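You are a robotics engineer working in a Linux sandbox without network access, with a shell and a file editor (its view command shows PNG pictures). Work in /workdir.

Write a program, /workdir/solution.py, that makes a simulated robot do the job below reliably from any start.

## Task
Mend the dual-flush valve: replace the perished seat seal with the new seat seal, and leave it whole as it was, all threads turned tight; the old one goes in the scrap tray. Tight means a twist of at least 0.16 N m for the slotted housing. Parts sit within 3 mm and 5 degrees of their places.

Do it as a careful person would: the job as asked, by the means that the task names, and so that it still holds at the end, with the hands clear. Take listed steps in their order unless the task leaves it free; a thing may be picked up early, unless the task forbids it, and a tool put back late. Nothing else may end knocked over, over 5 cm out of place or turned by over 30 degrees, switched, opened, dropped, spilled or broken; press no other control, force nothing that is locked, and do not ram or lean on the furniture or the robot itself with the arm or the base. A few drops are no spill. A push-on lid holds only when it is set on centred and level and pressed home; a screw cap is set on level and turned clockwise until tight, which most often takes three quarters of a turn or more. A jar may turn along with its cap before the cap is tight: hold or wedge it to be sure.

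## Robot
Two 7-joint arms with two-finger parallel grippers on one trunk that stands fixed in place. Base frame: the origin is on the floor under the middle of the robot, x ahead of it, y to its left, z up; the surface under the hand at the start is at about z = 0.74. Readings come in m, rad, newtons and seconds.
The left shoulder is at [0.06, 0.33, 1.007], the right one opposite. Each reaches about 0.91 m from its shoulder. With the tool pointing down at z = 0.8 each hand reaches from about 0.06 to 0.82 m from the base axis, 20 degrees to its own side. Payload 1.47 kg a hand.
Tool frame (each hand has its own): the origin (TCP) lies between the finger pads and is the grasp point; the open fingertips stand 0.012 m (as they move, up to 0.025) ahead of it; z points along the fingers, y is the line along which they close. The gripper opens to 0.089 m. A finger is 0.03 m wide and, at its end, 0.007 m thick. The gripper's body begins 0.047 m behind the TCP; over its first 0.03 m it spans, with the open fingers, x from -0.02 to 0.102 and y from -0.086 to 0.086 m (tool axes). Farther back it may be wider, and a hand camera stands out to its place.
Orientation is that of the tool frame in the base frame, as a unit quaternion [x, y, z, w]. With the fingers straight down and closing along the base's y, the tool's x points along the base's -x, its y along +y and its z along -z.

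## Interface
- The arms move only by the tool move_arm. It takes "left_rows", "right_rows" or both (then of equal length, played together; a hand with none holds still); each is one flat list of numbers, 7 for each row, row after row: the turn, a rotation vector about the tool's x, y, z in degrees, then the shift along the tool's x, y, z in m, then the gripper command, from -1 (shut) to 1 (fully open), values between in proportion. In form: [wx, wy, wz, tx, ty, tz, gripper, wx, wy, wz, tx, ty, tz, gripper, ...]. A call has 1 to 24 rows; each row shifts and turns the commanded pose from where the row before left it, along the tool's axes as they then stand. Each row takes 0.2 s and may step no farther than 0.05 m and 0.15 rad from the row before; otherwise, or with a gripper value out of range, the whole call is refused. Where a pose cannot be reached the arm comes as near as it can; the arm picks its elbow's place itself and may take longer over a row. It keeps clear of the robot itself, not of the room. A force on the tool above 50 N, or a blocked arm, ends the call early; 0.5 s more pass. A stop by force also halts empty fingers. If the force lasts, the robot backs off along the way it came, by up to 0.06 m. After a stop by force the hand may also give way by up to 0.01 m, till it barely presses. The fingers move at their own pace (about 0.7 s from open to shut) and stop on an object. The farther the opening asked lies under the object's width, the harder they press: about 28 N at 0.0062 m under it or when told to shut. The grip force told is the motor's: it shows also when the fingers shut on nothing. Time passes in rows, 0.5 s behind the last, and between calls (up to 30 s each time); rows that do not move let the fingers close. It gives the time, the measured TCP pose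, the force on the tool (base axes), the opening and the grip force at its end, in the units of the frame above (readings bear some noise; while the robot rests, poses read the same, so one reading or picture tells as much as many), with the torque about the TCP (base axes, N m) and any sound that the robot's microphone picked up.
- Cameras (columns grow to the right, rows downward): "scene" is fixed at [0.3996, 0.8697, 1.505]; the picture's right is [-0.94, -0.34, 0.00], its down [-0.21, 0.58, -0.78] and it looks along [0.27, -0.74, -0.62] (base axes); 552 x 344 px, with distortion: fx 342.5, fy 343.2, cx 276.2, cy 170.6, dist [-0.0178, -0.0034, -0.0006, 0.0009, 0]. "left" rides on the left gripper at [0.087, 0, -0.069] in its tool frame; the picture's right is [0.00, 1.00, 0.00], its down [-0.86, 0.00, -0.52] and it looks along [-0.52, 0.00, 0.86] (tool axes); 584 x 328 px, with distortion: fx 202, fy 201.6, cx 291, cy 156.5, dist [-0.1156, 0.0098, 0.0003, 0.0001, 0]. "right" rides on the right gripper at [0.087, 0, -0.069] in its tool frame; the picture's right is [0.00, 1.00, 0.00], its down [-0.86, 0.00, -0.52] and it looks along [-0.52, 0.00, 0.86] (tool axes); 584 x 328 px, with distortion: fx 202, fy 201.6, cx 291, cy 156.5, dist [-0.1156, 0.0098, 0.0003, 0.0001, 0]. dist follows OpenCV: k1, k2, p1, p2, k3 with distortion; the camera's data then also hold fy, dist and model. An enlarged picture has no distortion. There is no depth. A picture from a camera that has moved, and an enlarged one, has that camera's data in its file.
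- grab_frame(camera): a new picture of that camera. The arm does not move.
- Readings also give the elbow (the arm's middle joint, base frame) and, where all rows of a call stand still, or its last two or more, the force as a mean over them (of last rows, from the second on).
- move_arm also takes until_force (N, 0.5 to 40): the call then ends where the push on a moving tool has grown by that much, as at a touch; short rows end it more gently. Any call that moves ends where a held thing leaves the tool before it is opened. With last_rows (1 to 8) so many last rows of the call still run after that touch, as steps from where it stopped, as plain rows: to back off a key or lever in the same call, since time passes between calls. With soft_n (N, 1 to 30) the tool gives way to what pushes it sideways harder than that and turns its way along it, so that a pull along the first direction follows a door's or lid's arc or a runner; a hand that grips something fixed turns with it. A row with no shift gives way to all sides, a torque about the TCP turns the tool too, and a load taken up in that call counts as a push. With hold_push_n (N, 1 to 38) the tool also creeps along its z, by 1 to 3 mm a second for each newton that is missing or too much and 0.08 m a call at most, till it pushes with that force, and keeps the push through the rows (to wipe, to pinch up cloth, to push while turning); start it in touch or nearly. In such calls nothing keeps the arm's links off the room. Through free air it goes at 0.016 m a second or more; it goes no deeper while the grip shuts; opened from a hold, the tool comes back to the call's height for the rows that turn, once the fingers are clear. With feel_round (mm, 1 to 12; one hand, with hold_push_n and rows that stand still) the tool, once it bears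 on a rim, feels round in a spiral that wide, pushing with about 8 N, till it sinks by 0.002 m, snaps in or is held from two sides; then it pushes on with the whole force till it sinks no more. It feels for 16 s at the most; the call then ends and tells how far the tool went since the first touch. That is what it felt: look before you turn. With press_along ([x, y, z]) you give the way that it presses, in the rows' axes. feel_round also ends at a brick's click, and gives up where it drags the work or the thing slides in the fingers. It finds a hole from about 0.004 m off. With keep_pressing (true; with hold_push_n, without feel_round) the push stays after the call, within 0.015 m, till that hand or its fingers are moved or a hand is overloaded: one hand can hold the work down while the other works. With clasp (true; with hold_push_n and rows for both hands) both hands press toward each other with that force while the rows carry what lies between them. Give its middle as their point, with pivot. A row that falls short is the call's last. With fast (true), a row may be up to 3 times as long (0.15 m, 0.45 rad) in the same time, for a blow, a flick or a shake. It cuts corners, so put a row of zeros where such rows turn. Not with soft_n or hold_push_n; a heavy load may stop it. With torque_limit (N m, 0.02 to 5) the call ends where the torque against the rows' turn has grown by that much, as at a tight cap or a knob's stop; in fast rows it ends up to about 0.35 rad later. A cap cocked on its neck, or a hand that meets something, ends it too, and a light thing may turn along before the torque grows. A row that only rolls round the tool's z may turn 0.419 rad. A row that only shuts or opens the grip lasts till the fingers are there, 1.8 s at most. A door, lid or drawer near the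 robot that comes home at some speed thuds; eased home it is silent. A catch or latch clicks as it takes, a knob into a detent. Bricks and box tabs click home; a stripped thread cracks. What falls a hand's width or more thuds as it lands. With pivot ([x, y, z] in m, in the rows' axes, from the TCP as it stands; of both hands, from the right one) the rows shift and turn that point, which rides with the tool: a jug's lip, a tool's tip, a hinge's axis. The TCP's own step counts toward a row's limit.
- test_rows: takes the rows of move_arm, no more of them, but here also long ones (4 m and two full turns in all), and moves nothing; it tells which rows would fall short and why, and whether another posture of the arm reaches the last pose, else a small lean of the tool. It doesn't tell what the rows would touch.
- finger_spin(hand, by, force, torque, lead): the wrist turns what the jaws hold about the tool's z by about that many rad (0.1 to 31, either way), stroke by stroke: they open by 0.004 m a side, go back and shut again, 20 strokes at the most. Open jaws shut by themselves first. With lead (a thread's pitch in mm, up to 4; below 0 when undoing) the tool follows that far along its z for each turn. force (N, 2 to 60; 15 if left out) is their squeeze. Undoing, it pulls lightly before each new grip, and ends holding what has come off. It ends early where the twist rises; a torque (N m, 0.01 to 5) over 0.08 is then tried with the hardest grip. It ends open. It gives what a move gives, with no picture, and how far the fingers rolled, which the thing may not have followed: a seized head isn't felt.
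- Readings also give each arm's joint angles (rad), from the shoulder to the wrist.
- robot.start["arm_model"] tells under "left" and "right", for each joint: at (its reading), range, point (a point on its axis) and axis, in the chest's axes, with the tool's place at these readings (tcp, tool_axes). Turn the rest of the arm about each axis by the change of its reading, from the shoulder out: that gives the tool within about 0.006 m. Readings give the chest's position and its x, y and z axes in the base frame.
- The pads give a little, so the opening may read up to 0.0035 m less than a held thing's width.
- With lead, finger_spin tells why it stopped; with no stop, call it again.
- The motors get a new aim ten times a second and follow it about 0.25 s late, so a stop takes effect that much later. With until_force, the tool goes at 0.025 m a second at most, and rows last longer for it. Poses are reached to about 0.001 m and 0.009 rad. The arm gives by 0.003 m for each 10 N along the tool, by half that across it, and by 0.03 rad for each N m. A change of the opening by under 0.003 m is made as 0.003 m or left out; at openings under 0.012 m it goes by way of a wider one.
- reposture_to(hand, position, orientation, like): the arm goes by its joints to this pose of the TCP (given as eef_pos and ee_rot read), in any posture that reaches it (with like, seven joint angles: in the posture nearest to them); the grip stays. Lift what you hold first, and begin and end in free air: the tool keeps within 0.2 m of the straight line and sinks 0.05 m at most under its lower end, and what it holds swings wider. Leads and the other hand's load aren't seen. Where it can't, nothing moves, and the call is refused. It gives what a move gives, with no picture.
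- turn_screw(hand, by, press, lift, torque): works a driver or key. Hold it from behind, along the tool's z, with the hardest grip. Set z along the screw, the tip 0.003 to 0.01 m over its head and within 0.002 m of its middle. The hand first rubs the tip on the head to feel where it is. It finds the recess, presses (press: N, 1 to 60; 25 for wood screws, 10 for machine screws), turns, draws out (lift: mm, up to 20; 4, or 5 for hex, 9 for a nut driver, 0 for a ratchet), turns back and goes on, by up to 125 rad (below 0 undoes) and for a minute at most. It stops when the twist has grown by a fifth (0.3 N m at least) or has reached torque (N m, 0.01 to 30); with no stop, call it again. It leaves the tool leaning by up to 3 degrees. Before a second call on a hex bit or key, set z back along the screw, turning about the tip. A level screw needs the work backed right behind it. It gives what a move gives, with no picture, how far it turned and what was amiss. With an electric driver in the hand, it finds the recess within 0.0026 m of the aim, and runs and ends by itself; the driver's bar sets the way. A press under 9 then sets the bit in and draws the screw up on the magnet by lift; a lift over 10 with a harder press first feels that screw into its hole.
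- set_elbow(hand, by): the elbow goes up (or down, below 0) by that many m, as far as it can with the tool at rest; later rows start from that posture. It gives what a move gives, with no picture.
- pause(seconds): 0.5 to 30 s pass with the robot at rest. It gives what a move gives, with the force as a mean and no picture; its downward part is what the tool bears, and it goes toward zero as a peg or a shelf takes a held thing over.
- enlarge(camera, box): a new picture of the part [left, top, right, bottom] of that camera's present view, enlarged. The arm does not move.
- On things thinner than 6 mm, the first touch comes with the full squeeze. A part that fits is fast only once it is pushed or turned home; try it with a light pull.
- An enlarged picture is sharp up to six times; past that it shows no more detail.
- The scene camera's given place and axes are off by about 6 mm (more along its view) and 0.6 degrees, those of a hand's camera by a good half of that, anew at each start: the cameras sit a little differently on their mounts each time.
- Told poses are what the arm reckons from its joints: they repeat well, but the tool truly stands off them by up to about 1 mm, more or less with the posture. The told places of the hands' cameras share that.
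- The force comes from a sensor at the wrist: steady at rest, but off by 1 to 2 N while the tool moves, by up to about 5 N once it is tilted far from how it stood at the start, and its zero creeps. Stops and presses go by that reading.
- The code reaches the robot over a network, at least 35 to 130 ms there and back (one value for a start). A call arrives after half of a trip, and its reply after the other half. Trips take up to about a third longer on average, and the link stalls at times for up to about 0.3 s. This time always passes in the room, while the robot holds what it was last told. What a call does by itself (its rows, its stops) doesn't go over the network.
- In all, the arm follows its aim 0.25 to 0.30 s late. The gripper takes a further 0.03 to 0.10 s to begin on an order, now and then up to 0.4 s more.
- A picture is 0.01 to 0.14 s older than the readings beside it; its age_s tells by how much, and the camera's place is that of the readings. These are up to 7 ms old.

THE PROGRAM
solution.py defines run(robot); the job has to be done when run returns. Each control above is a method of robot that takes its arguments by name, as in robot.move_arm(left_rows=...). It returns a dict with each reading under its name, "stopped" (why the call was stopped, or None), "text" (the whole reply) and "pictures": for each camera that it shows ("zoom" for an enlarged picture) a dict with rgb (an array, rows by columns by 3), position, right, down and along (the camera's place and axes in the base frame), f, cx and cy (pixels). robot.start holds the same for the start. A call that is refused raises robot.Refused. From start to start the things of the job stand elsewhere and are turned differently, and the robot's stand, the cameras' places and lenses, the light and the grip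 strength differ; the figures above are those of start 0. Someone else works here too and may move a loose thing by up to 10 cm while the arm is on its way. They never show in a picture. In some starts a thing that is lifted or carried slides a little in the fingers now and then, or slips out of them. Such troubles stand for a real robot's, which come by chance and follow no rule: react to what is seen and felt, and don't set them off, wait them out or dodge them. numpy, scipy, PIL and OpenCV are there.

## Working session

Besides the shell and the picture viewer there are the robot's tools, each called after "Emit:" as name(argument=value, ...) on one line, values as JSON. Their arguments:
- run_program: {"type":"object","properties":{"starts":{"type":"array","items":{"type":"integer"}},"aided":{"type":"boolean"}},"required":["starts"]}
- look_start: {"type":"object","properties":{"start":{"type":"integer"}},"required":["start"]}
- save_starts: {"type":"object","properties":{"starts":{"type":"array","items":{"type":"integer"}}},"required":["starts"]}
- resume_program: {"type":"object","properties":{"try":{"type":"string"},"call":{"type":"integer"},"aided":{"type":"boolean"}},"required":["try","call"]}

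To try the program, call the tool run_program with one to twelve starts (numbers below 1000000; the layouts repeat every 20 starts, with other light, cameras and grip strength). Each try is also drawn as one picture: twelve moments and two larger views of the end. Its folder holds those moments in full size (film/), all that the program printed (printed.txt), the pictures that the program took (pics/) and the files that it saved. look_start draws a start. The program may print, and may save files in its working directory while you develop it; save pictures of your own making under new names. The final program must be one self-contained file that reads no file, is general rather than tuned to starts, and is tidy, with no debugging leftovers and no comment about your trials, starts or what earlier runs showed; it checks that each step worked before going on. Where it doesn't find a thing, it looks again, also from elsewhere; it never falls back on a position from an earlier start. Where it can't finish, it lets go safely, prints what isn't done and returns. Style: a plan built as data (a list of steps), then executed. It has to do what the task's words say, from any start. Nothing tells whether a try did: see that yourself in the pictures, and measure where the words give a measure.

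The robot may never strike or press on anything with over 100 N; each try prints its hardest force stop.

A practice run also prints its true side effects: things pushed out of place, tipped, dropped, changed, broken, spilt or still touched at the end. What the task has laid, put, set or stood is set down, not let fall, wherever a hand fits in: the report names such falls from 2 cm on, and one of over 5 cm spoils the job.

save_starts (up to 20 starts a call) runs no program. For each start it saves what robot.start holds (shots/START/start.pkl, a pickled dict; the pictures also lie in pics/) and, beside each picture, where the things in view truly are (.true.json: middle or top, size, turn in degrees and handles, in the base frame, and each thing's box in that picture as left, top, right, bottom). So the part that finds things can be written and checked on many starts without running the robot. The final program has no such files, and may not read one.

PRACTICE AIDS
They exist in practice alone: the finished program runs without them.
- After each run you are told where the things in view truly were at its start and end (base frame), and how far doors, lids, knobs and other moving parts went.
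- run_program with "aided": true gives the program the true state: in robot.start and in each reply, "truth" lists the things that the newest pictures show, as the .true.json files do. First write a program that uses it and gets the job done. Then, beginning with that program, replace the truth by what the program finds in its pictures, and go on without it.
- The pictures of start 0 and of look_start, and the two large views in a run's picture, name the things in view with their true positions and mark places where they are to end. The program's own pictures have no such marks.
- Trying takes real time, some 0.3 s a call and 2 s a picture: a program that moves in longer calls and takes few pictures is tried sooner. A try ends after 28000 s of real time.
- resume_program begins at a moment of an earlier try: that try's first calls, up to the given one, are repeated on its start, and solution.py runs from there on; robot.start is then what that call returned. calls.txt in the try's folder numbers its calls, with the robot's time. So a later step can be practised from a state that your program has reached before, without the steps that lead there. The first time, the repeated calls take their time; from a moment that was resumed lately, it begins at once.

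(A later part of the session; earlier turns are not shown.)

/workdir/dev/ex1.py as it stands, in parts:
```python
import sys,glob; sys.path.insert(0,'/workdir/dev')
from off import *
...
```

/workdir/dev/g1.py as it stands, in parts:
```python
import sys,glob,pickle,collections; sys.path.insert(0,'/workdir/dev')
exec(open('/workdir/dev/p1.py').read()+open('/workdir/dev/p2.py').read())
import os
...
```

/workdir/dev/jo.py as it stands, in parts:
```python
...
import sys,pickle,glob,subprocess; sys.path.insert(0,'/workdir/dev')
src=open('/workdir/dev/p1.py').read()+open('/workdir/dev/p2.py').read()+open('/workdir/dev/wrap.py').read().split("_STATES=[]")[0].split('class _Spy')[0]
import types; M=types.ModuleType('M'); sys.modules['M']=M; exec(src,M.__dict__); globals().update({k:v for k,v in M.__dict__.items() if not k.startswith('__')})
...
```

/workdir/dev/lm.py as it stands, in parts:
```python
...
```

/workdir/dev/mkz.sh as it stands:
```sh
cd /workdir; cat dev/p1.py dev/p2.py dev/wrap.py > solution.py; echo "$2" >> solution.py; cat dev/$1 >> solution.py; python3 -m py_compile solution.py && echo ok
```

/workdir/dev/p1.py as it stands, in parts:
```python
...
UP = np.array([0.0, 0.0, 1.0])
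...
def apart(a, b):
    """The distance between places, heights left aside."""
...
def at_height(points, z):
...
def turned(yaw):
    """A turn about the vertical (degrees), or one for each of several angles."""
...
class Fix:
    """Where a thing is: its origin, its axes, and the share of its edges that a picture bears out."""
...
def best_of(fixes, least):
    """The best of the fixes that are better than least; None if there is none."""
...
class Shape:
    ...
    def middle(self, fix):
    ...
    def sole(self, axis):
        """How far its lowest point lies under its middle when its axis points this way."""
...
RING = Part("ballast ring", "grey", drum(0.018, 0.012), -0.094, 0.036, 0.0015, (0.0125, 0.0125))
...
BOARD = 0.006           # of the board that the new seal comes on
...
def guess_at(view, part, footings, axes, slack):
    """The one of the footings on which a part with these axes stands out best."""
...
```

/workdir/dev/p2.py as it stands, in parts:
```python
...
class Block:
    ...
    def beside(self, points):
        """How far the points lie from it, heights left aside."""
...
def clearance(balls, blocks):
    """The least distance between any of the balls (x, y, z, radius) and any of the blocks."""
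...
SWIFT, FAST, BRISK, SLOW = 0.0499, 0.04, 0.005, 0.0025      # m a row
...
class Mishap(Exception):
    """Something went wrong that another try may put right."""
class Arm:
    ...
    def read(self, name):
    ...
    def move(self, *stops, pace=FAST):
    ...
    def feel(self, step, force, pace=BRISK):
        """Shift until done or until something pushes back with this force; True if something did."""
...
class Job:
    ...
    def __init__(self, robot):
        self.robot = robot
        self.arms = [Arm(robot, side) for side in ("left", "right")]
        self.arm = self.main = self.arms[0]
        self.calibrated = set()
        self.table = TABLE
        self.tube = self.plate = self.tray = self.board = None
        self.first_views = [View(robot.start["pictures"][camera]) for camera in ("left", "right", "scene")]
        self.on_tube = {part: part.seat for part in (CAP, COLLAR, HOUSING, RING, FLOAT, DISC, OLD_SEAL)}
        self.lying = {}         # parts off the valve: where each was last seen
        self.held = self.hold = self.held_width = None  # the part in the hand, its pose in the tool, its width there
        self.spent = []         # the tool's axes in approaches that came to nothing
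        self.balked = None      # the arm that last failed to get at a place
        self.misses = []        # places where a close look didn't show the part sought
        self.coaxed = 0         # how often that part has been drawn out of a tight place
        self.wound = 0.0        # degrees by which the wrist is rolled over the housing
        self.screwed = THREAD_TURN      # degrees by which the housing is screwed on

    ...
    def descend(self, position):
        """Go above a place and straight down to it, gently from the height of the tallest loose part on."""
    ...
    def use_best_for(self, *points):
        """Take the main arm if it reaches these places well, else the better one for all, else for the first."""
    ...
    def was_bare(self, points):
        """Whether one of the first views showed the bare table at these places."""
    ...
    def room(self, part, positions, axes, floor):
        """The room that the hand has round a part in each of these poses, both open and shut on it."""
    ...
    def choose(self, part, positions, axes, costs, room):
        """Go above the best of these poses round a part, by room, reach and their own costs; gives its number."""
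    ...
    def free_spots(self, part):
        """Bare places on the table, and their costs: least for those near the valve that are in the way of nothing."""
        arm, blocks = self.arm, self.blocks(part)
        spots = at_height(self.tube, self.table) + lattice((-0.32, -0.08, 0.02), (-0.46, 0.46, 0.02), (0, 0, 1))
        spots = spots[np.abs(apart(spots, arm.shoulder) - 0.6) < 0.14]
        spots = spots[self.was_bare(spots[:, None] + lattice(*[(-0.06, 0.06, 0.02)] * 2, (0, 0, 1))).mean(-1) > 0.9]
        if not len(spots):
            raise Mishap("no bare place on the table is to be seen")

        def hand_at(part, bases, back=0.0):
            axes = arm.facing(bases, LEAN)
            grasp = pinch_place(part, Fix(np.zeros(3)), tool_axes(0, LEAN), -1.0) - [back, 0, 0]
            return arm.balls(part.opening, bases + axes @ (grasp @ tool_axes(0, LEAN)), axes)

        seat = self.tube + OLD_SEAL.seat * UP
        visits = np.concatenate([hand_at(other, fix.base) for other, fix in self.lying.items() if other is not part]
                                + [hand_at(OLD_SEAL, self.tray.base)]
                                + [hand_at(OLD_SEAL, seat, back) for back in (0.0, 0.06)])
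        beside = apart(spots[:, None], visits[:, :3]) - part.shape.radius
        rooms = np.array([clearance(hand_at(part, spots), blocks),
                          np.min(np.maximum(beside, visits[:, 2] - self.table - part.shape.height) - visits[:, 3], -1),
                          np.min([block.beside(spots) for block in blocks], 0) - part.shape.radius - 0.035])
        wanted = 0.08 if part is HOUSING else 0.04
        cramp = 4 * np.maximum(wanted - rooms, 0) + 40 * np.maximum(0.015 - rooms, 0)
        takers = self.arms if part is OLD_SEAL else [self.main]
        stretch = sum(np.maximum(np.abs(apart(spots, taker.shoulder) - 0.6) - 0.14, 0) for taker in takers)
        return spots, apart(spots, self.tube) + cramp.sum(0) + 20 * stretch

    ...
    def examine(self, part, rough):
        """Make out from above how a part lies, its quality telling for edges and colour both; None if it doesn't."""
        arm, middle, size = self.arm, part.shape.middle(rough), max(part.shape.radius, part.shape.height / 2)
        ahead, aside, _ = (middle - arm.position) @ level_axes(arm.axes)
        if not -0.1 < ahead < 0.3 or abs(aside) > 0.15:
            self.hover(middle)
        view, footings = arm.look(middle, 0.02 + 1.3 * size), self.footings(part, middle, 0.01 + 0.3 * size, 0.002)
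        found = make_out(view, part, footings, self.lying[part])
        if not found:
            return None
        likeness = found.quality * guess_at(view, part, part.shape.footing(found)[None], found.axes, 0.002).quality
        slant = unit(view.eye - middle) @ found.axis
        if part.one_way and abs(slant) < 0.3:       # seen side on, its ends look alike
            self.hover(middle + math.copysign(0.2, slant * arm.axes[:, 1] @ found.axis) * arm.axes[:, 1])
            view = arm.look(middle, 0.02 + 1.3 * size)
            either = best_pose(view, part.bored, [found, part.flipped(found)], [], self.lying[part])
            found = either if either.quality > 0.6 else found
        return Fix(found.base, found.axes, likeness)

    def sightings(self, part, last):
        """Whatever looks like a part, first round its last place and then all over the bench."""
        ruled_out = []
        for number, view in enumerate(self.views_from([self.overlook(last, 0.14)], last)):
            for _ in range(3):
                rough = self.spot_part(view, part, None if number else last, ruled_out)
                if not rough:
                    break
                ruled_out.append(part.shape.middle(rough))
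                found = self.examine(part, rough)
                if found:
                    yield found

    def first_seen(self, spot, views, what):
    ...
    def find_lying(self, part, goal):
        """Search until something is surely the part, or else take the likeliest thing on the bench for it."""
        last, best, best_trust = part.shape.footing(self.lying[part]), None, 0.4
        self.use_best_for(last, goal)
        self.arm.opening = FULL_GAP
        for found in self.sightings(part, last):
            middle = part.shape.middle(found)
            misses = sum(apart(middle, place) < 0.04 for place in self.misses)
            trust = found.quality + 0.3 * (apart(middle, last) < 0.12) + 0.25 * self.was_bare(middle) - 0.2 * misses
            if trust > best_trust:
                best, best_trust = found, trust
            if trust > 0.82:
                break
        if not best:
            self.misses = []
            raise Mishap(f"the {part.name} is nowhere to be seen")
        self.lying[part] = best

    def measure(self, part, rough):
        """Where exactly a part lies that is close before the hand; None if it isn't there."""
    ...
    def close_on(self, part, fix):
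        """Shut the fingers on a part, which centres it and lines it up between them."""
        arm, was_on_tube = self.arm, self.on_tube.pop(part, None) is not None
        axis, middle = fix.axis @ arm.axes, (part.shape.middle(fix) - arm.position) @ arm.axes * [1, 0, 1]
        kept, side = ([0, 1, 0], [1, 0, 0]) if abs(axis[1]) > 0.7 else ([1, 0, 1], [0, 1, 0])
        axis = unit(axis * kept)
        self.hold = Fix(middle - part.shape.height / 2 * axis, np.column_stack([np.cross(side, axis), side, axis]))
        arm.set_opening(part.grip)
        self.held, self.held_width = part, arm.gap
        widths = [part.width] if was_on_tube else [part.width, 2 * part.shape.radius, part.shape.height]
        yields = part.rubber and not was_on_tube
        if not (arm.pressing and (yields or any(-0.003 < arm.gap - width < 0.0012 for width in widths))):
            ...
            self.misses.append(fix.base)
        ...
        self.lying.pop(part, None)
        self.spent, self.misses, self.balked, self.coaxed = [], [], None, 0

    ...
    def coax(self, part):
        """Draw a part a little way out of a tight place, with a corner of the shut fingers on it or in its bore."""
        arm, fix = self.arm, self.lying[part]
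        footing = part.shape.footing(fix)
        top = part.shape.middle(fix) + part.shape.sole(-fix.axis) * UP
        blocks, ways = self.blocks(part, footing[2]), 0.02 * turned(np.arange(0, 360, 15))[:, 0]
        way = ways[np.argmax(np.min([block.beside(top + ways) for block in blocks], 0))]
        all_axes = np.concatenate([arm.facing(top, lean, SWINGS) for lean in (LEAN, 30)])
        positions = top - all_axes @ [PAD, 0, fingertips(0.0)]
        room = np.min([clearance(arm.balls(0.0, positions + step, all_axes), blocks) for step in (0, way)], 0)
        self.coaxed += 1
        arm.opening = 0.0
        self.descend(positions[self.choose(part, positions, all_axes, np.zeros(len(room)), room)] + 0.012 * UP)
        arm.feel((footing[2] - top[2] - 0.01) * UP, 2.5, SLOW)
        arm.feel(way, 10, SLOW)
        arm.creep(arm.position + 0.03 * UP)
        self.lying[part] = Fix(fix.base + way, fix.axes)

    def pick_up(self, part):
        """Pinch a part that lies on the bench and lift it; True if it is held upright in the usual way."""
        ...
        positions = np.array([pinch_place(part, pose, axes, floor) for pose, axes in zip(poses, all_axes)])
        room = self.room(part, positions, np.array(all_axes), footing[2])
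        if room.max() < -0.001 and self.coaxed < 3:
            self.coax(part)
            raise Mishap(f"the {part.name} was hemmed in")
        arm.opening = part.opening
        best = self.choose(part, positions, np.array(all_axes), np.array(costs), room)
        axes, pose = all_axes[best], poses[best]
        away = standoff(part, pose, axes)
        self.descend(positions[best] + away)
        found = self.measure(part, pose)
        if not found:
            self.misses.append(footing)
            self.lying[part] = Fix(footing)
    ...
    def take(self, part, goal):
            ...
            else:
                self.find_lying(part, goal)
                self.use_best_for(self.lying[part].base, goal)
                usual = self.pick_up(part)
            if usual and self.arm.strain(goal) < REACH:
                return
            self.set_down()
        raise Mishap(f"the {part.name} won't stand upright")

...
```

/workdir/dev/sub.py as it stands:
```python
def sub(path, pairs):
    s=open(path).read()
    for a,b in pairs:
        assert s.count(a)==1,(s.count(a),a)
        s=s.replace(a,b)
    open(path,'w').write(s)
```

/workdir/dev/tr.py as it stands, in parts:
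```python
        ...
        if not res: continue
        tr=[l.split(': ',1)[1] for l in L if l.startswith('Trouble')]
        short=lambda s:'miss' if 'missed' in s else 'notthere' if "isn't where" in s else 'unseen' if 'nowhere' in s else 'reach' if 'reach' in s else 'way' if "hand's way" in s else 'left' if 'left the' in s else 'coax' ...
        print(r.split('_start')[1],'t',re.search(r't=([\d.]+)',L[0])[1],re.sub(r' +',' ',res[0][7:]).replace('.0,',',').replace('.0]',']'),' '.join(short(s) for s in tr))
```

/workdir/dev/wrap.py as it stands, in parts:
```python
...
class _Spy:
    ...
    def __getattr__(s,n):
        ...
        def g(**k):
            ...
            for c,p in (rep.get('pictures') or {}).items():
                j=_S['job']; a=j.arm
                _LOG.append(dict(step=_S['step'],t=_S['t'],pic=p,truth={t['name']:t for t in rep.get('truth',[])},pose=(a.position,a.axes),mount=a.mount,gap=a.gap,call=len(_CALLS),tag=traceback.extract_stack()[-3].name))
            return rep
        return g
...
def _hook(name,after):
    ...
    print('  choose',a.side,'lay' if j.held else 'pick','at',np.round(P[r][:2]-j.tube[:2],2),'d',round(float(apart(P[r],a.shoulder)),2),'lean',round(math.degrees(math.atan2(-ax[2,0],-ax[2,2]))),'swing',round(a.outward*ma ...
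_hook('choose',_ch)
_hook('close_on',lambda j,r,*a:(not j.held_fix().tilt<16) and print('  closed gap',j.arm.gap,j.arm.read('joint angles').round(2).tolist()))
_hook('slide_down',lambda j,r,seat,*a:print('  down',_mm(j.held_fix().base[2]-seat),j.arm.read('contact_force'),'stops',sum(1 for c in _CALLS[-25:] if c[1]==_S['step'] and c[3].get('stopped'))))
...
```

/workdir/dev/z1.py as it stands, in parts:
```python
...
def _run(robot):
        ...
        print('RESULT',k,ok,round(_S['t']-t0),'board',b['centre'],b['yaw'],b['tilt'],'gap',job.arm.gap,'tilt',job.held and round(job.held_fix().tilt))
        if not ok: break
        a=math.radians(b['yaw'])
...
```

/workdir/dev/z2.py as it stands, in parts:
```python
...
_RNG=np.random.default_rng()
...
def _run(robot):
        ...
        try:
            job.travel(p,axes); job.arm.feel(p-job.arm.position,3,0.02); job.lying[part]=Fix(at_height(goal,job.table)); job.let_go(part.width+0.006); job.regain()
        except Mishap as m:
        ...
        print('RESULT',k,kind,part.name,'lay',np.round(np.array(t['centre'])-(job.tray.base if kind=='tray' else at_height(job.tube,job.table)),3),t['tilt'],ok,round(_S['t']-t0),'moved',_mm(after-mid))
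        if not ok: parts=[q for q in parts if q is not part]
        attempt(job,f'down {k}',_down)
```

View /workdir/m.png

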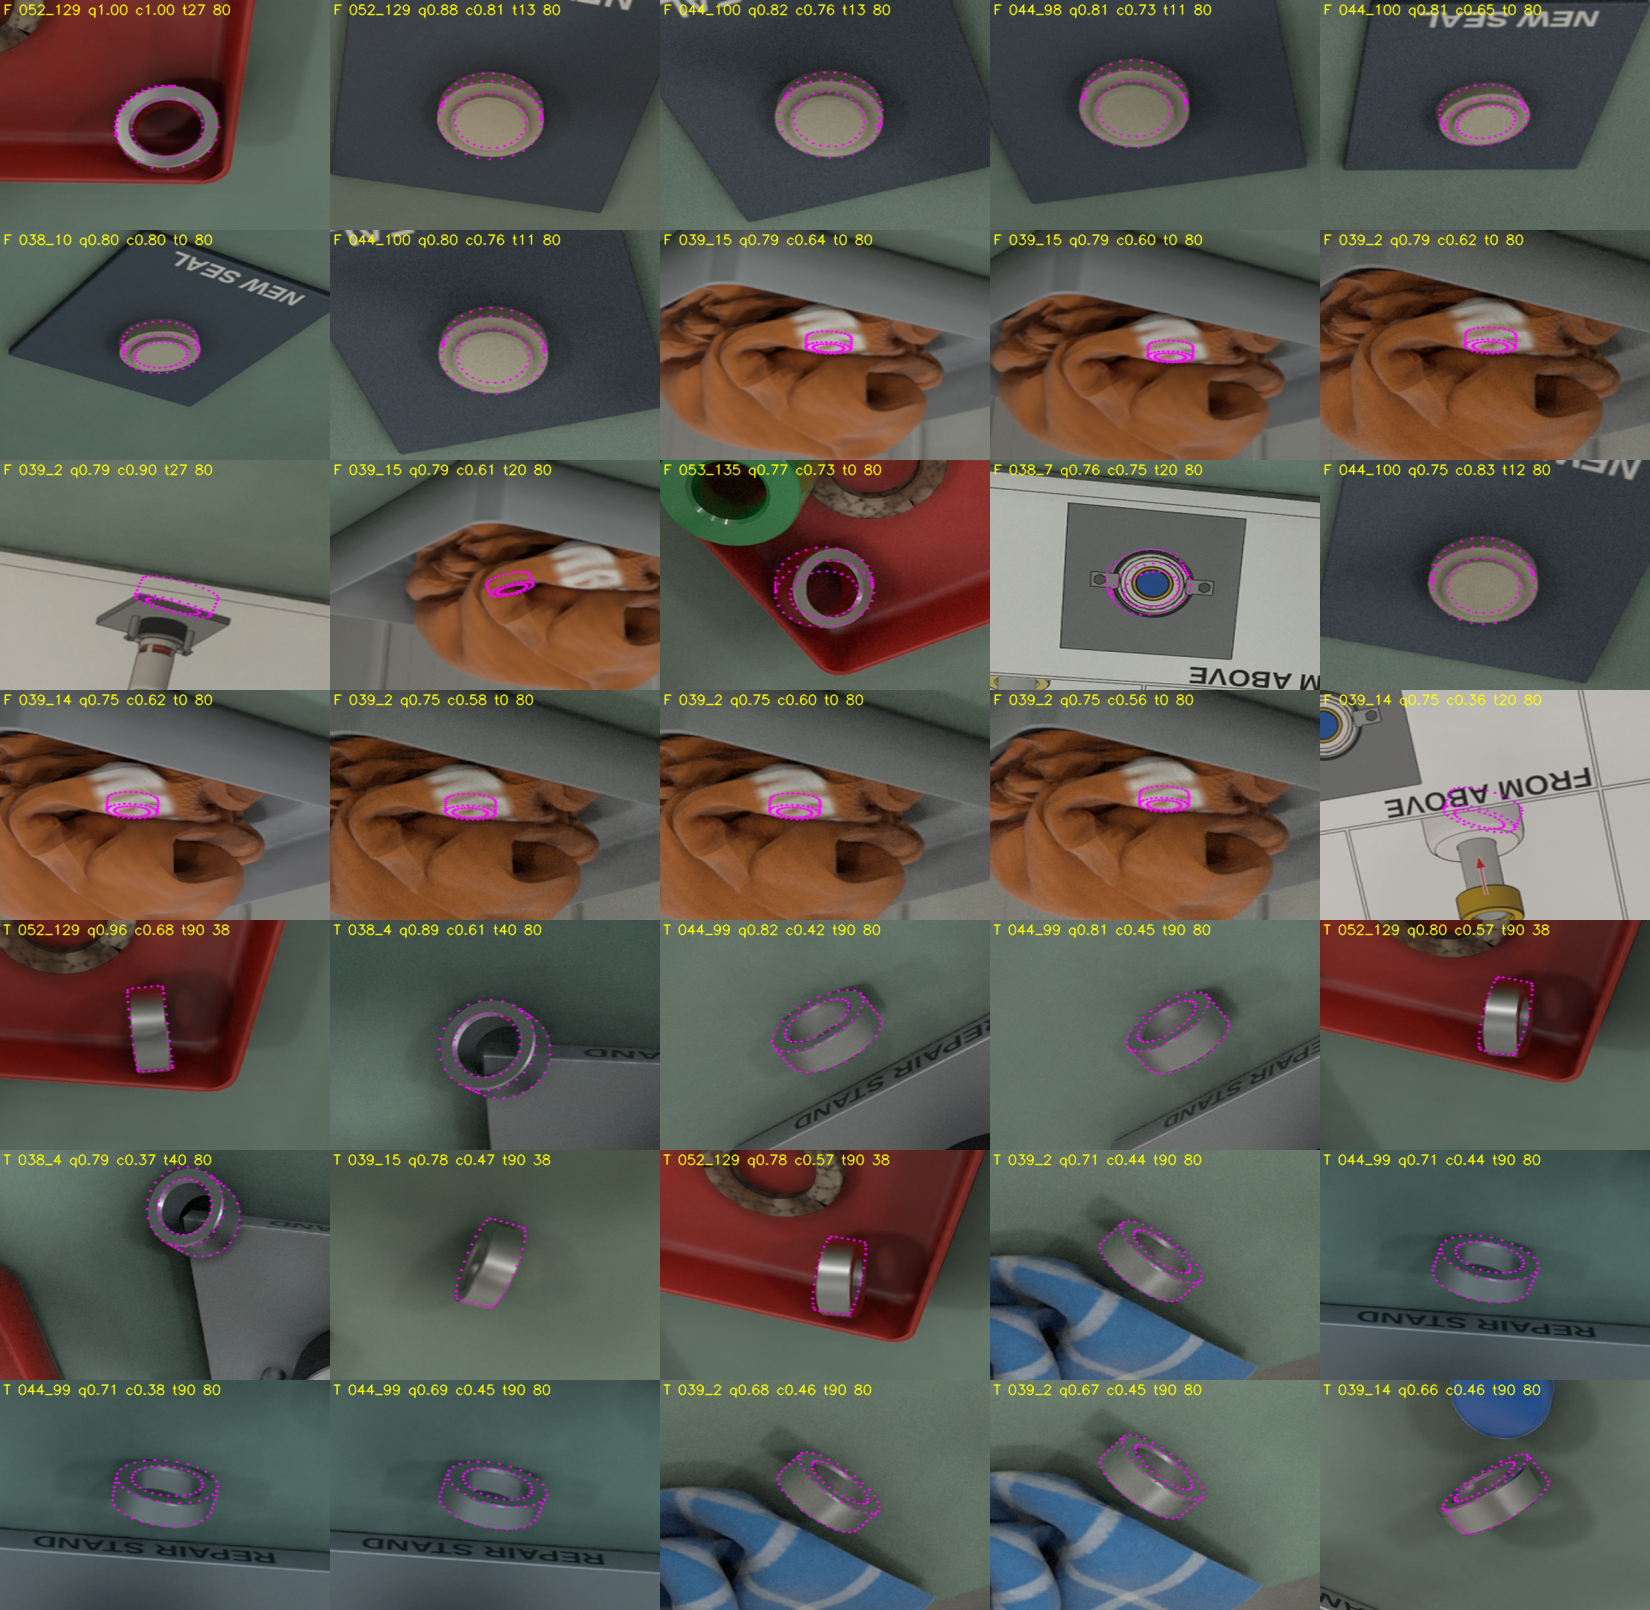

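```bash
cd /workdir; F='^   !|exam.*NONE|mouth|spot'; awk '/# trial 6/,/# down 6/' runs/053_start132/dev.txt | grep -Ev "$F" | cut -c1-150 | head -16;  awk '/# trial 0/,/# down 1/' runs/053_start133/dev.txt | grep -Ev "$F" | cut -c1-150 | head -70; timeout 200 python3 dev/lm.py 053_start133 417 900 measure,overlook
```

```text
# trial 6 drum lift disc t=1438.3 call=1059
  exam lift disc t=1448.0 q=0.54 tilt=90.0 err=[-5.0, 2.9, 6.4] T=27 yaw=-100.0 ax=-51
  choose left pick at [-0.   -0.11] d 0.57 lean 22 swing 132 room 2.2 of 6.2 cost 0.058 spent 1
  near lift disc t=1461.3 NONE true=([0.602, 0.162, 0.758], 27) seen=True
Trouble while trying to trial 6 drum lift disc: the lift disc isn't where it seemed to be
  exam lift disc t=1483.1 q=0.56 tilt=90.0 err=[-4.2, 3.6, 6.3] T=27 yaw=-100.0 ax=-52
  choose left pick at [-0.   -0.11] d 0.58 lean 22 swing 131 room 2.1 of 6.1 cost 0.058 spent 2
  near lift disc t=1495.4 NONE true=([0.602, 0.162, 0.758], 27) seen=True
Trouble while trying to trial 6 drum lift disc: the lift disc isn't where it seemed to be
  exam lift disc t=1518.1 q=0.56 tilt=90.0 err=[-6.7, 3.9, 5.9] T=27 yaw=-100.0 ax=-52
  choose left pick at [-0.01 -0.11] d 0.57 lean 22 swing 146 room 1.7 of 5.7 cost 0.05 spent 3
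  near lift disc t=1634.8 NONE true=([0.602, 0.162, 0.758], 27) seen=True
Trouble while trying to trial 6 drum lift disc: the lift disc isn't where it seemed to be
  exam lift disc t=1656.8 q=0.28 tilt=90.0 err=[-7.0, 5.3, 5.5] T=27 yaw=-100.0 ax=-62
  exam lift disc t=1727.3 q=0.72 tilt=90.0 err=[-2.8, -1.8, 5.9] T=27 yaw=-100.0 ax=29
  choose left pick at [-0.  -0.1] d 0.57 lean 0 swing -134 room -2.1 of 4.6 cost 0.068 spent 4
# trial 0 drum lift disc t=417.5 call=267
  exam lift disc t=465.0 q=0.75 tilt=25.7 err=[0.6, -0.1, -1.5] T=27 yaw=-103.0 ax=-90
  choose left pick at [-0.02 -0.1 ] d 0.68 lean -30 swing 143 room -11.0 of 7.8 cost 0.056 spent 1
  near lift disc t=477.1 q=0.74 tilt=25.9 err=[1.2, 0.0, -1.3] T=27 yaw=-103.0 ax=-92
Trouble while trying to trial 0 drum lift disc: something is in the hand's way
  exam lift disc t=515.0 q=0.50 tilt=90.0 err=[-2.4, 2.3, 6.4] T=27 yaw=-103.0 ax=-41
  choose left pick at [-0.03 -0.09] d 0.67 lean -30 swing 176 room -6.7 of 3.4 cost 0.099 spent 2
  near lift disc t=528.4 NONE true=([0.694, 0.061, 0.757], 27) seen=True
Trouble while trying to trial 0 drum lift disc: the lift disc isn't where it seemed to be
  exam lift disc t=542.2 q=0.46 tilt=90.0 err=[-2.2, 0.3, 5.9] T=27 yaw=-103.0 ax=-54
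  exam lift disc t=564.3 q=0.49 tilt=90.0 err=[-2.6, 2.3, 6.6] T=27 yaw=-103.0 ax=-41
  choose left pick at [-0.03 -0.09] d 0.67 lean 22 swing -3 room -6.5 of 2.8 cost 0.111 spent 3
  near lift disc t=573.4 q=0.84 tilt=26.3 err=[0.7, -0.2, 0.3] T=27 yaw=-103.0 ax=-91
Trouble while trying to trial 0 drum lift disc: the lift disc doesn't lie as it seemed to
  exam lift disc t=628.4 q=0.58 tilt=145.4 err=[-5.2, 3.8, 0.1] T=27 yaw=-103.0 ax=103
Trouble while trying to trial 0 drum lift disc: the hand can't get at the place of the lift disc
  exam lift disc t=648.6 q=0.36 tilt=90.0 err=[-10.4, 4.6, 6.5] T=27 yaw=-103.0 ax=170
  exam lift disc t=692.1 q=0.75 tilt=154.3 err=[-1.5, 3.8, -4.1] T=27 yaw=-103.0 ax=109
  choose right pick at [-0.02 -0.11] d 0.73 lean -48 swing 132 room 4.5 of 4.5 cost 0.144 spent 4
  near lift disc t=706.7 q=0.87 tilt=26.2 err=[-0.3, -0.1, -0.3] T=27 yaw=-103.0 ax=-90
  closed gap 0.032 [0.12, 0.99, 0.42, 1.4, 0.84, 0.52, -1.78]
  choose right lay at [-0.31 -0.16] d 0.47 lean -22 swing 16 room 44.6 of 110.1 cost 0.046 spent 1
  exam lift disc t=745.8 q=0.60 tilt=0.0 err=[-1.3, 0.4, -0.3] T=0 yaw=29.0
  choose left pick at [-0.33 -0.16] d 0.46 lean 42 swing 16 room 94.9 of 105.8 cost 0.0 spent 1
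  near lift disc t=755.8 q=0.94 tilt=0.0 err=[-0.3, -0.4, -0.0] T=0 yaw=29.0
  hand lift disc t=763.2 q=0.87 tilt=0.5 err=[0.3, -0.5, -0.3] T=0 yaw=29.0
     slide [0.8, 0.0, 0.5] gap 0.0315 gf 20.4
RESULT 0 drum lift disc lay [-0.016 -0.099  0.017] 27 True 346 moved [0.0, 0.0, 0.0, 0.0, 0.0, 0.0]
# down 0 t=763.2 call=522
  choose left lay at [-0.19  0.26] d 0.47 lean 42 swing 16 room 29.8 of 152.1 cost 0.048 spent 1
# fetch 1 t=783.0 call=531
  exam stop coll t=787.5 q=0.95 tilt=0.0 err=[-0.5, -0.2, -0.6] T=0 yaw=-108.0
  choose left pick at [-0.14 -0.16] d 0.6 lean 42 swing 16 room 42.2 of 54.3 cost 0.0 spent 1
  near stop coll t=796.6 q=1.00 tilt=0.0 err=[0.3, -0.7, 0.2] T=0 yaw=-108.0
  hand stop coll t=804.0 q=0.89 tilt=0.1 err=[-0.2, -0.4, 0.7] T=0 yaw=-108.0
     slide [-0.4, 0.1, 0.6] gap 0.038 gf 20.6
# trial 1 drum stop collar t=821.4 call=561
  exam stop coll t=823.0 q=0.84 tilt=93.7 err=[2.7, -1.8, -0.7] T=90 yaw=-180.0 ax=89
  choose left pick at [ 0.02 -0.1 ] d 0.72 lean 22 swing 21 room -8.9 of 13.6 cost 0.152 spent 1
  near stop coll t=832.8 q=0.79 tilt=86.3 err=[-0.2, -1.7, 0.8] T=90 yaw=-180.0 ax=-92
Trouble while trying to trial 1 drum stop collar: something is in the hand's way
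  exam stop coll t=847.9 q=0.79 tilt=93.3 err=[2.4, -0.3, -0.5] T=90 yaw=-180.0 ax=88
  choose left pick at [ 0.01 -0.1 ] d 0.72 lean 42 swing 20 room -11.6 of 11.8 cost 0.152 spent 2
  near stop coll t=857.1 q=0.76 tilt=86.7 err=[-0.2, -2.0, 0.6] T=90 yaw=-180.0 ax=-94
Trouble while trying to trial 1 drum stop collar: something is in the hand's way
  exam stop coll t=869.9 q=0.84 tilt=93.6 err=[2.2, -0.2, -0.8] T=90 yaw=-180.0 ax=89
  choose left pick at [ 0.01 -0.1 ] d 0.72 lean -30 swing -159 room -10.5 of 12.1 cost 0.152 spent 3
  near stop coll t=885.9 q=1.00 tilt=90.6 err=[0.2, 0.7, -0.1] T=90 yaw=-180.0 ax=90
Trouble while trying to trial 1 drum stop collar: something is in the hand's way
Trouble while trying to trial 1 drum stop collar: the stop collar is nowhere to be seen
Trouble while trying to trial 1 drum stop collar: the stop collar is nowhere to be seen
  exam stop coll t=1062.4 q=0.59 tilt=90.0 err=[0.9, -2.2, -0.2] T=90 yaw=-180.0 ax=84
  choose left pick at [ 0.01 -0.1 ] d 0.71 lean 42 swing 17 room -11.4 of 12.2 cost 0.152 spent 4
  near stop coll t=1071.2 q=0.89 tilt=90.0 err=[-0.3, -0.5, 0.7] T=90 yaw=-180.0 ax=89
Trouble while trying to trial 1 drum stop collar: something is in the hand's way
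  exam stop coll t=1083.9 q=0.79 tilt=93.3 err=[1.3, -2.2, -0.8] T=90 yaw=-180.0 ax=88
  choose left pick at [ 0.02 -0.1 ] d 0.72 lean 22 swing 20 room -9.1 of 13.4 cost 0.152 spent 5
  near stop coll t=1093.7 q=0.80 tilt=93.3 err=[0.1, -1.5, 0.9] T=90 yaw=-180.0 ax=87
Trouble while trying to trial 1 drum stop collar: something is in the hand's way
  exam stop coll t=1108.0 q=0.82 tilt=93.2 err=[1.8, -1.1, -0.8] T=90 yaw=-180.0 ax=88
  choose left pick at [ 0.01 -0.1 ] d 0.72 lean -30 swing -160 room -10.1 of 12.6 cost 0.152 spent 6
  near stop coll t=1123.2 q=1.00 tilt=90.8 err=[0.2, 0.7, -0.2] T=90 yaw=-180.0 ax=90
Trouble while trying to trial 1 drum stop collar: something is in the hand's way
RESULT 1 drum stop collar lay [ 0.022 -0.101  0.019] 90 False 321 moved [0.0, 0.0, 0.0, 0.0, 0.0, 0.0]
# down 1 t=1142.4 call=834
19
```

View /workdir/m.png

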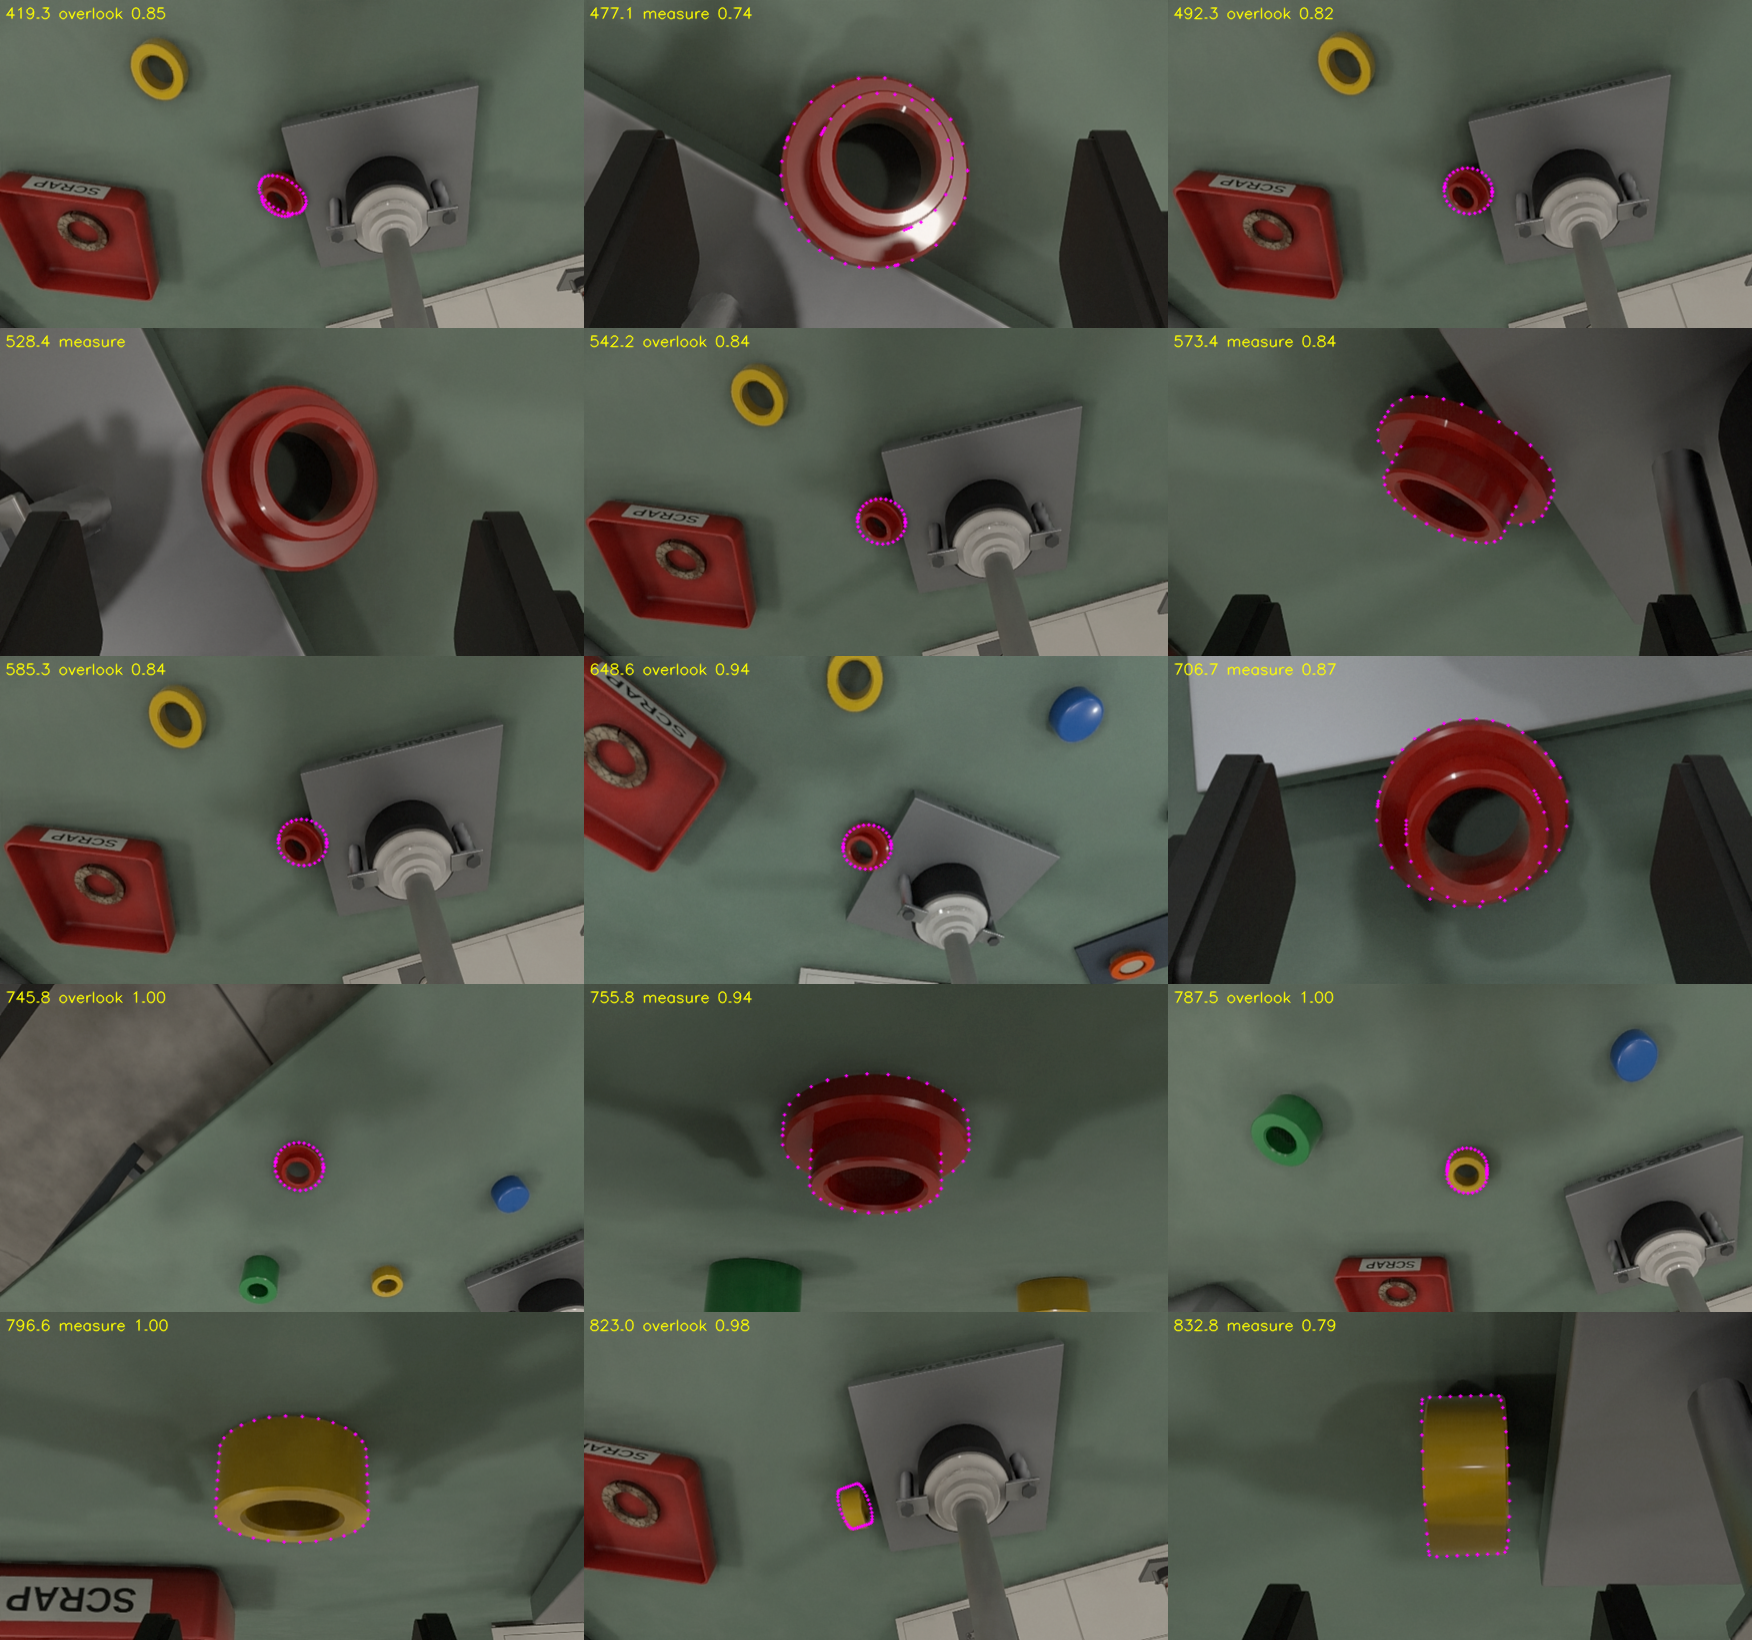

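```bash
cd /workdir; cat > /tmp/e.py <<'E'
import sys; sys.path.insert(0,'/workdir/dev')
from sub import sub
sub('/workdir/dev/p2.py',[
('''        self.coaxed = 0         # how often that part has been drawn out of a tight place
''','''        self.picks = 0          # tries at picking it up
'''),
("[], [], None, 0","[], [], None, 0"),
("self.balked, self.coaxed =","self.balked, self.picks ="),
('''        self.coaxed += 1
''',''),
('''        room = self.room(part, positions, np.array(all_axes), footing[2])
        if room.max() < -0.001 and self.coaxed < 3:
            self.coax(part)
            raise Mishap(f"the {part.name} was hemmed in")
        arm.opening = part.opening
        best = self.choose(part, positions, np.array(all_axes), np.array(costs), room)
''','''        room = self.room(part, positions, np.array(all_axes), footing[2])
        arm.opening = part.opening
        self.picks += 1
        best = self.choose(part, positions, np.array(all_axes), np.where(room < -0.002 * self.picks, np.inf, costs), room)
'''),
('''        found = self.measure(part, pose)
        if not found:
''','''        found = self.measure(part, pose) or self.picks > 1 and best_of([pose], 0.6)     # a wall may hide it from here
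        if not found:
'''),
('''                self.use_best_for(self.lying[part].base, goal)
                usual = self.pick_up(part)
''','''                self.use_best_for(self.lying[part].base, goal)
                if self.picks and self.hemmed_in(part) and self.coax(part):
                    self.find_lying(part, goal)
                    self.use_best_for(self.lying[part].base, goal)
                usual = self.pick_up(part)
'''),
('''        """Draw a part a little way out of a tight place, with a corner of the shut fingers on it or in its bore."""
        arm, fix = self.arm, self.lying[part]
        footing = part.shape.footing(fix)
        top = part.shape.middle(fix) + part.shape.sole(-fix.axis) * UP
        blocks, ways = self.blocks(part, footing[2]), 0.02 * turned(np.arange(0, 360, 15))[:, 0]
        way = ways[np.argmax(np.min([block.beside(top + ways) for block in blocks], 0))]
''','''        """If a part lies in a tight place, draw it a little way out by a corner of the shut fingers; True if so."""
        arm, fix = self.arm, self.lying[part]
        footing = part.shape.footing(fix)
        top = part.shape.middle(fix) + part.shape.sole(-fix.axis) * UP
        blocks, ways = self.blocks(part, footing[2]), 0.02 * turned(np.arange(0, 360, 15))[:, 0]
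        ease = np.min([block.beside(top + np.vstack([ways, 0 * UP])) for block in blocks], 0)
        if ease[-1] > min(part.shape.radius + 0.012, ease.max() - 0.003):
            return False
        way = ways[ease.argmax()]
'''),
("        if self.picks and self.hemmed_in(part) and self.coax(part):","        if self.picks and self.coax(part):"),
('''        arm.opening = 0.0
        self.descend(positions[self.choose(part, positions, all_axes, np.zeros(len(room)), room)] + 0.012 * UP)
        arm.feel((footing[2] - top[2] - 0.01) * UP, 2.5, SLOW)
''','''        arm.opening = 0.0
        try:
            self.descend(positions[self.choose(part, positions, all_axes, np.zeros(len(room)), room)] + 0.015 * UP)
        except Mishap:
            return False
        arm.feel((footing[2] - top[2] - 0.013) * UP, 2.5, SLOW)
'''),
('''        self.lying[part] = Fix(fix.base + way, fix.axes)
''','''        self.lying[part] = Fix(fix.base + way, fix.axes)
        return True
'''),
('''                found = self.examine(part, rough)
                if found:
                    yield found
''','''                found = self.examine(part, rough)
                if found or not part.grey:      # its colour alone is a hint, as where it leans or is half hidden
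                    yield found or Fix(rough.base, rough.axes, 0.25 * rough.quality)
'''),
('''            misses = sum(apart(middle, place) < 0.04 for place in self.misses)
            trust = found.quality + 0.3 * (apart(middle, last) < 0.12) + 0.25 * self.was_bare(middle) - 0.2 * misses
''','''            doubts = sum(apart(middle, place) < 0.04 for place in self.misses)
            doubts += 3 * (clearance(np.append(middle, 0.002)[None], self.blocks(part, self.table + BOARD)) < 0)
            trust = found.quality + 0.3 * (apart(middle, last) < 0.12) + 0.25 * self.was_bare(middle) - 0.2 * doubts
'''),
('''        likeness = found.quality * guess_at(view, part, part.shape.footing(found)[None], found.axes, 0.002).quality
''','''        tint = guess_at(view, part, part.shape.footing(found)[None], found.axes, 0.002).quality
        likeness = found.quality * (0.4 + 0.5 * tint if part is RING else tint)     # steel has no colour of its own
'''),
('''        takers = self.arms''','''        ways = spots[:, None] + np.linspace(0, 0.6, 7)[:, None] * (self.tube - spots)[:, None]
        over_tray = np.maximum(0.16 - apart(ways, self.tray.base).min(-1), 0)
        takers = self.arms'''),
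("+ cramp.sum(0) + 20 * stretch","+ cramp.sum(0) + 20 * stretch + 4 * over_tray"),
])
E
python3 /tmp/e.py; grep -n "def coax" -A26 dev/p2.py;  awk '/# trial 1/,/# down 1/' runs/053_start133/dev.txt | awk '/t=885.9/,/t=1062/' | grep -v '^   !' | cut -c1-130 | head -24
```

```text
780:    def coax(self, part):
781-        """If a part lies in a tight place, draw it a little way out by a corner of the shut fingers; True if so."""
782-        arm, fix = self.arm, self.lying[part]
783-        footing = part.shape.footing(fix)
784-        top = part.shape.middle(fix) + part.shape.sole(-fix.axis) * UP
785-        blocks, ways = self.blocks(part, footing[2]), 0.02 * turned(np.arange(0, 360, 15))[:, 0]
786-        ease = np.min([block.beside(top + np.vstack([ways, 0 * UP])) for block in blocks], 0)
787-        if ease[-1] > min(part.shape.radius + 0.012, ease.max() - 0.003):
788-            return False
789-        way = ways[ease.argmax()]
790-        all_axes = np.concatenate([arm.facing(top, lean, SWINGS) for lean in (LEAN, 30)])
791-        positions = top - all_axes @ [PAD, 0, fingertips(0.0)]
792-        room = np.min([clearance(arm.balls(0.0, positions + step, all_axes), blocks) for step in (0, way)], 0)
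793-        arm.opening = 0.0
794-        try:
795-            self.descend(positions[self.choose(part, positions, all_axes, np.zeros(len(room)), room)] + 0.015 * UP)
796-        except Mishap:
797-            return False
798-        arm.feel((footing[2] - top[2] - 0.013) * UP, 2.5, SLOW)
799-        arm.feel(way, 10, SLOW)
800-        arm.creep(arm.position + 0.03 * UP)
801-        self.lying[part] = Fix(fix.base + way, fix.axes)
802-        return True
803-
804-    def pick_up(self, part):
805-        """Pinch a part that lies on the bench and lift it; True if it is held upright in the usual way."""
806-        arm, footing = self.arm, part.shape.footing(self.lying[part])
  near stop coll t=885.9 q=1.00 tilt=90.6 err=[0.2, 0.7, -0.1] T=90 yaw=-180.0 ax=90
Trouble while trying to trial 1 drum stop collar: something is in the hand's way
  mouth g=0.72 q=0.84 shift [0.3, -0.0, -0.0] err [0.6, -0.3, 0.2]
  spot stop coll t=905.6 q=0.97 tilt=90.0 err=[0.7, -2.5, 0.2] T=90 yaw=-180.0 ax=100
  exam stop coll t=905.6 NONE true=([0.732, 0.059, 0.759], 90) seen=True
  spot stop coll t=905.6 NONE true=([0.732, 0.059, 0.759], 90) seen=True
  spot stop coll t=908.4 NONE true=([0.732, 0.059, 0.759], 90) seen=True
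  spot stop coll t=910.6 NONE true=([0.732, 0.059, 0.759], 90) seen=True
  spot stop coll t=913.7 NONE true=([0.732, 0.059, 0.759], 90) seen=True
  spot stop coll t=916.1 NONE true=([0.732, 0.059, 0.759], 90) seen=True
  spot stop coll t=919.7 NONE true=([0.732, 0.059, 0.759], 90) seen=True
  spot stop coll t=922.4 NONE true=([0.732, 0.059, 0.759], 90) seen=True
  spot stop coll t=927.6 NONE true=([0.732, 0.059, 0.759], 90) seen=True
  spot stop coll t=929.9 NONE true=([0.732, 0.059, 0.759], 90) seen=True
  spot stop coll t=935.6 NONE true=([0.732, 0.059, 0.759], 90) seen=True
  spot stop coll t=945.1 NONE true=([0.732, 0.059, 0.759], 90) seen=True
  spot stop coll t=947.3 NONE true=([0.732, 0.059, 0.759], 90) seen=True
  spot stop coll t=950.3 NONE true=([0.732, 0.059, 0.759], 90) seen=True
  spot stop coll t=955.0 NONE true=([0.732, 0.059, 0.759], 90) seen=True
  spot stop coll t=957.4 NONE true=([0.732, 0.059, 0.759], 90) seen=True
  spot stop coll t=961.0 NONE true=([0.732, 0.059, 0.759], 90) seen=True
  spot stop coll t=963.3 NONE true=([0.732, 0.059, 0.759], 90) seen=True
  spot stop coll t=969.5 NONE true=([0.732, 0.059, 0.759], 90) seen=True
  spot stop coll t=971.7 NONE true=([0.732, 0.059, 0.759], 90) seen=True
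```

```bash
cd /workdir; cat > /tmp/e.py <<'E'
import sys; sys.path.insert(0,'/workdir/dev')
from sub import sub
sub('/workdir/dev/p2.py',[
("        if ease[-1] > min(part.shape.radius + 0.012, ease.max() - 0.003):","        if not 0.002 < ease[-1] < min(part.shape.radius + 0.012, ease.max() - 0.003):"),
('''            doubts += 3 * (clearance(np.append(middle, 0.002)[None], self.blocks(part, self.table + BOARD)) < 0)
''','''            if part.grey and clearance(np.append(middle, 0.003)[None], self.blocks(part, self.table + BOARD)) < 0:
                continue        # it would lie within something else
'''),
("            doubts = sum(","            misses = sum("),("- 0.2 * doubts","- 0.2 * misses"),
])
sub('/workdir/dev/wrap.py',[
("_hook('choose',_ch)","_hook('choose',_ch)\n_hook('coax',lambda j,r,p:print('  COAX',r,'t',_S['t']))"),
])
s=open('/workdir/dev/z2.py').read()
s=s.replace("if not ok: parts=[q for q in parts if q is not part]","if not ok: break")
s=s.replace("""        else:
            th=""","""        elif kind=='edge':
            th=_RNG.choice([-1,0,0,1])*math.pi/2; u=_RNG.uniform(-0.07,0.07 if th==0 else 0.03); d=0.08+_RNG.uniform(0.2,1.1)*r
            goal=at_height(job.tube,job.table)+([-d,u,0.04] if th==0 else [u,d*np.sign(th),0.06])
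        else:
            th=""")
s=s.replace("job.arm.feel(p-job.arm.position,3,0.02); job.lying","job.arm.move((p+0.04*UP,axes)); job.arm.feel(p-job.arm.position,4) and job.arm.feel(p-job.arm.position,4); job.lying")
open('/workdir/dev/z2.py','w').write(s)
s=open('/workdir/dev/tr.py').read()
s=s.replace("if l.startswith('Trouble')]","if l.startswith('Trouble')]\n        tr=[l.split(': ',1)[1] if l[0]=='T' else 'hemmed' for l in L if l.startswith(('Trouble','  COAX True'))]")
open('/workdir/dev/tr.py','w').write(s)
# keep the logs small
s=open('/workdir/dev/wrap.py').read()
s=s.replace("                j=_S['job']; a=j.arm\n","                j=_S['job']; a=j.arm\n                if len(_LOG)>450: continue\n")
open('/workdir/dev/wrap.py','w').write(s)
E
python3 /tmp/e.py; rm -f runs/053_start13[45]/log.pkl; sh dev/mkz.sh z2.py "_N=9; _KINDS=['tray','drum','edge','edge']"
```

```text
ok
```

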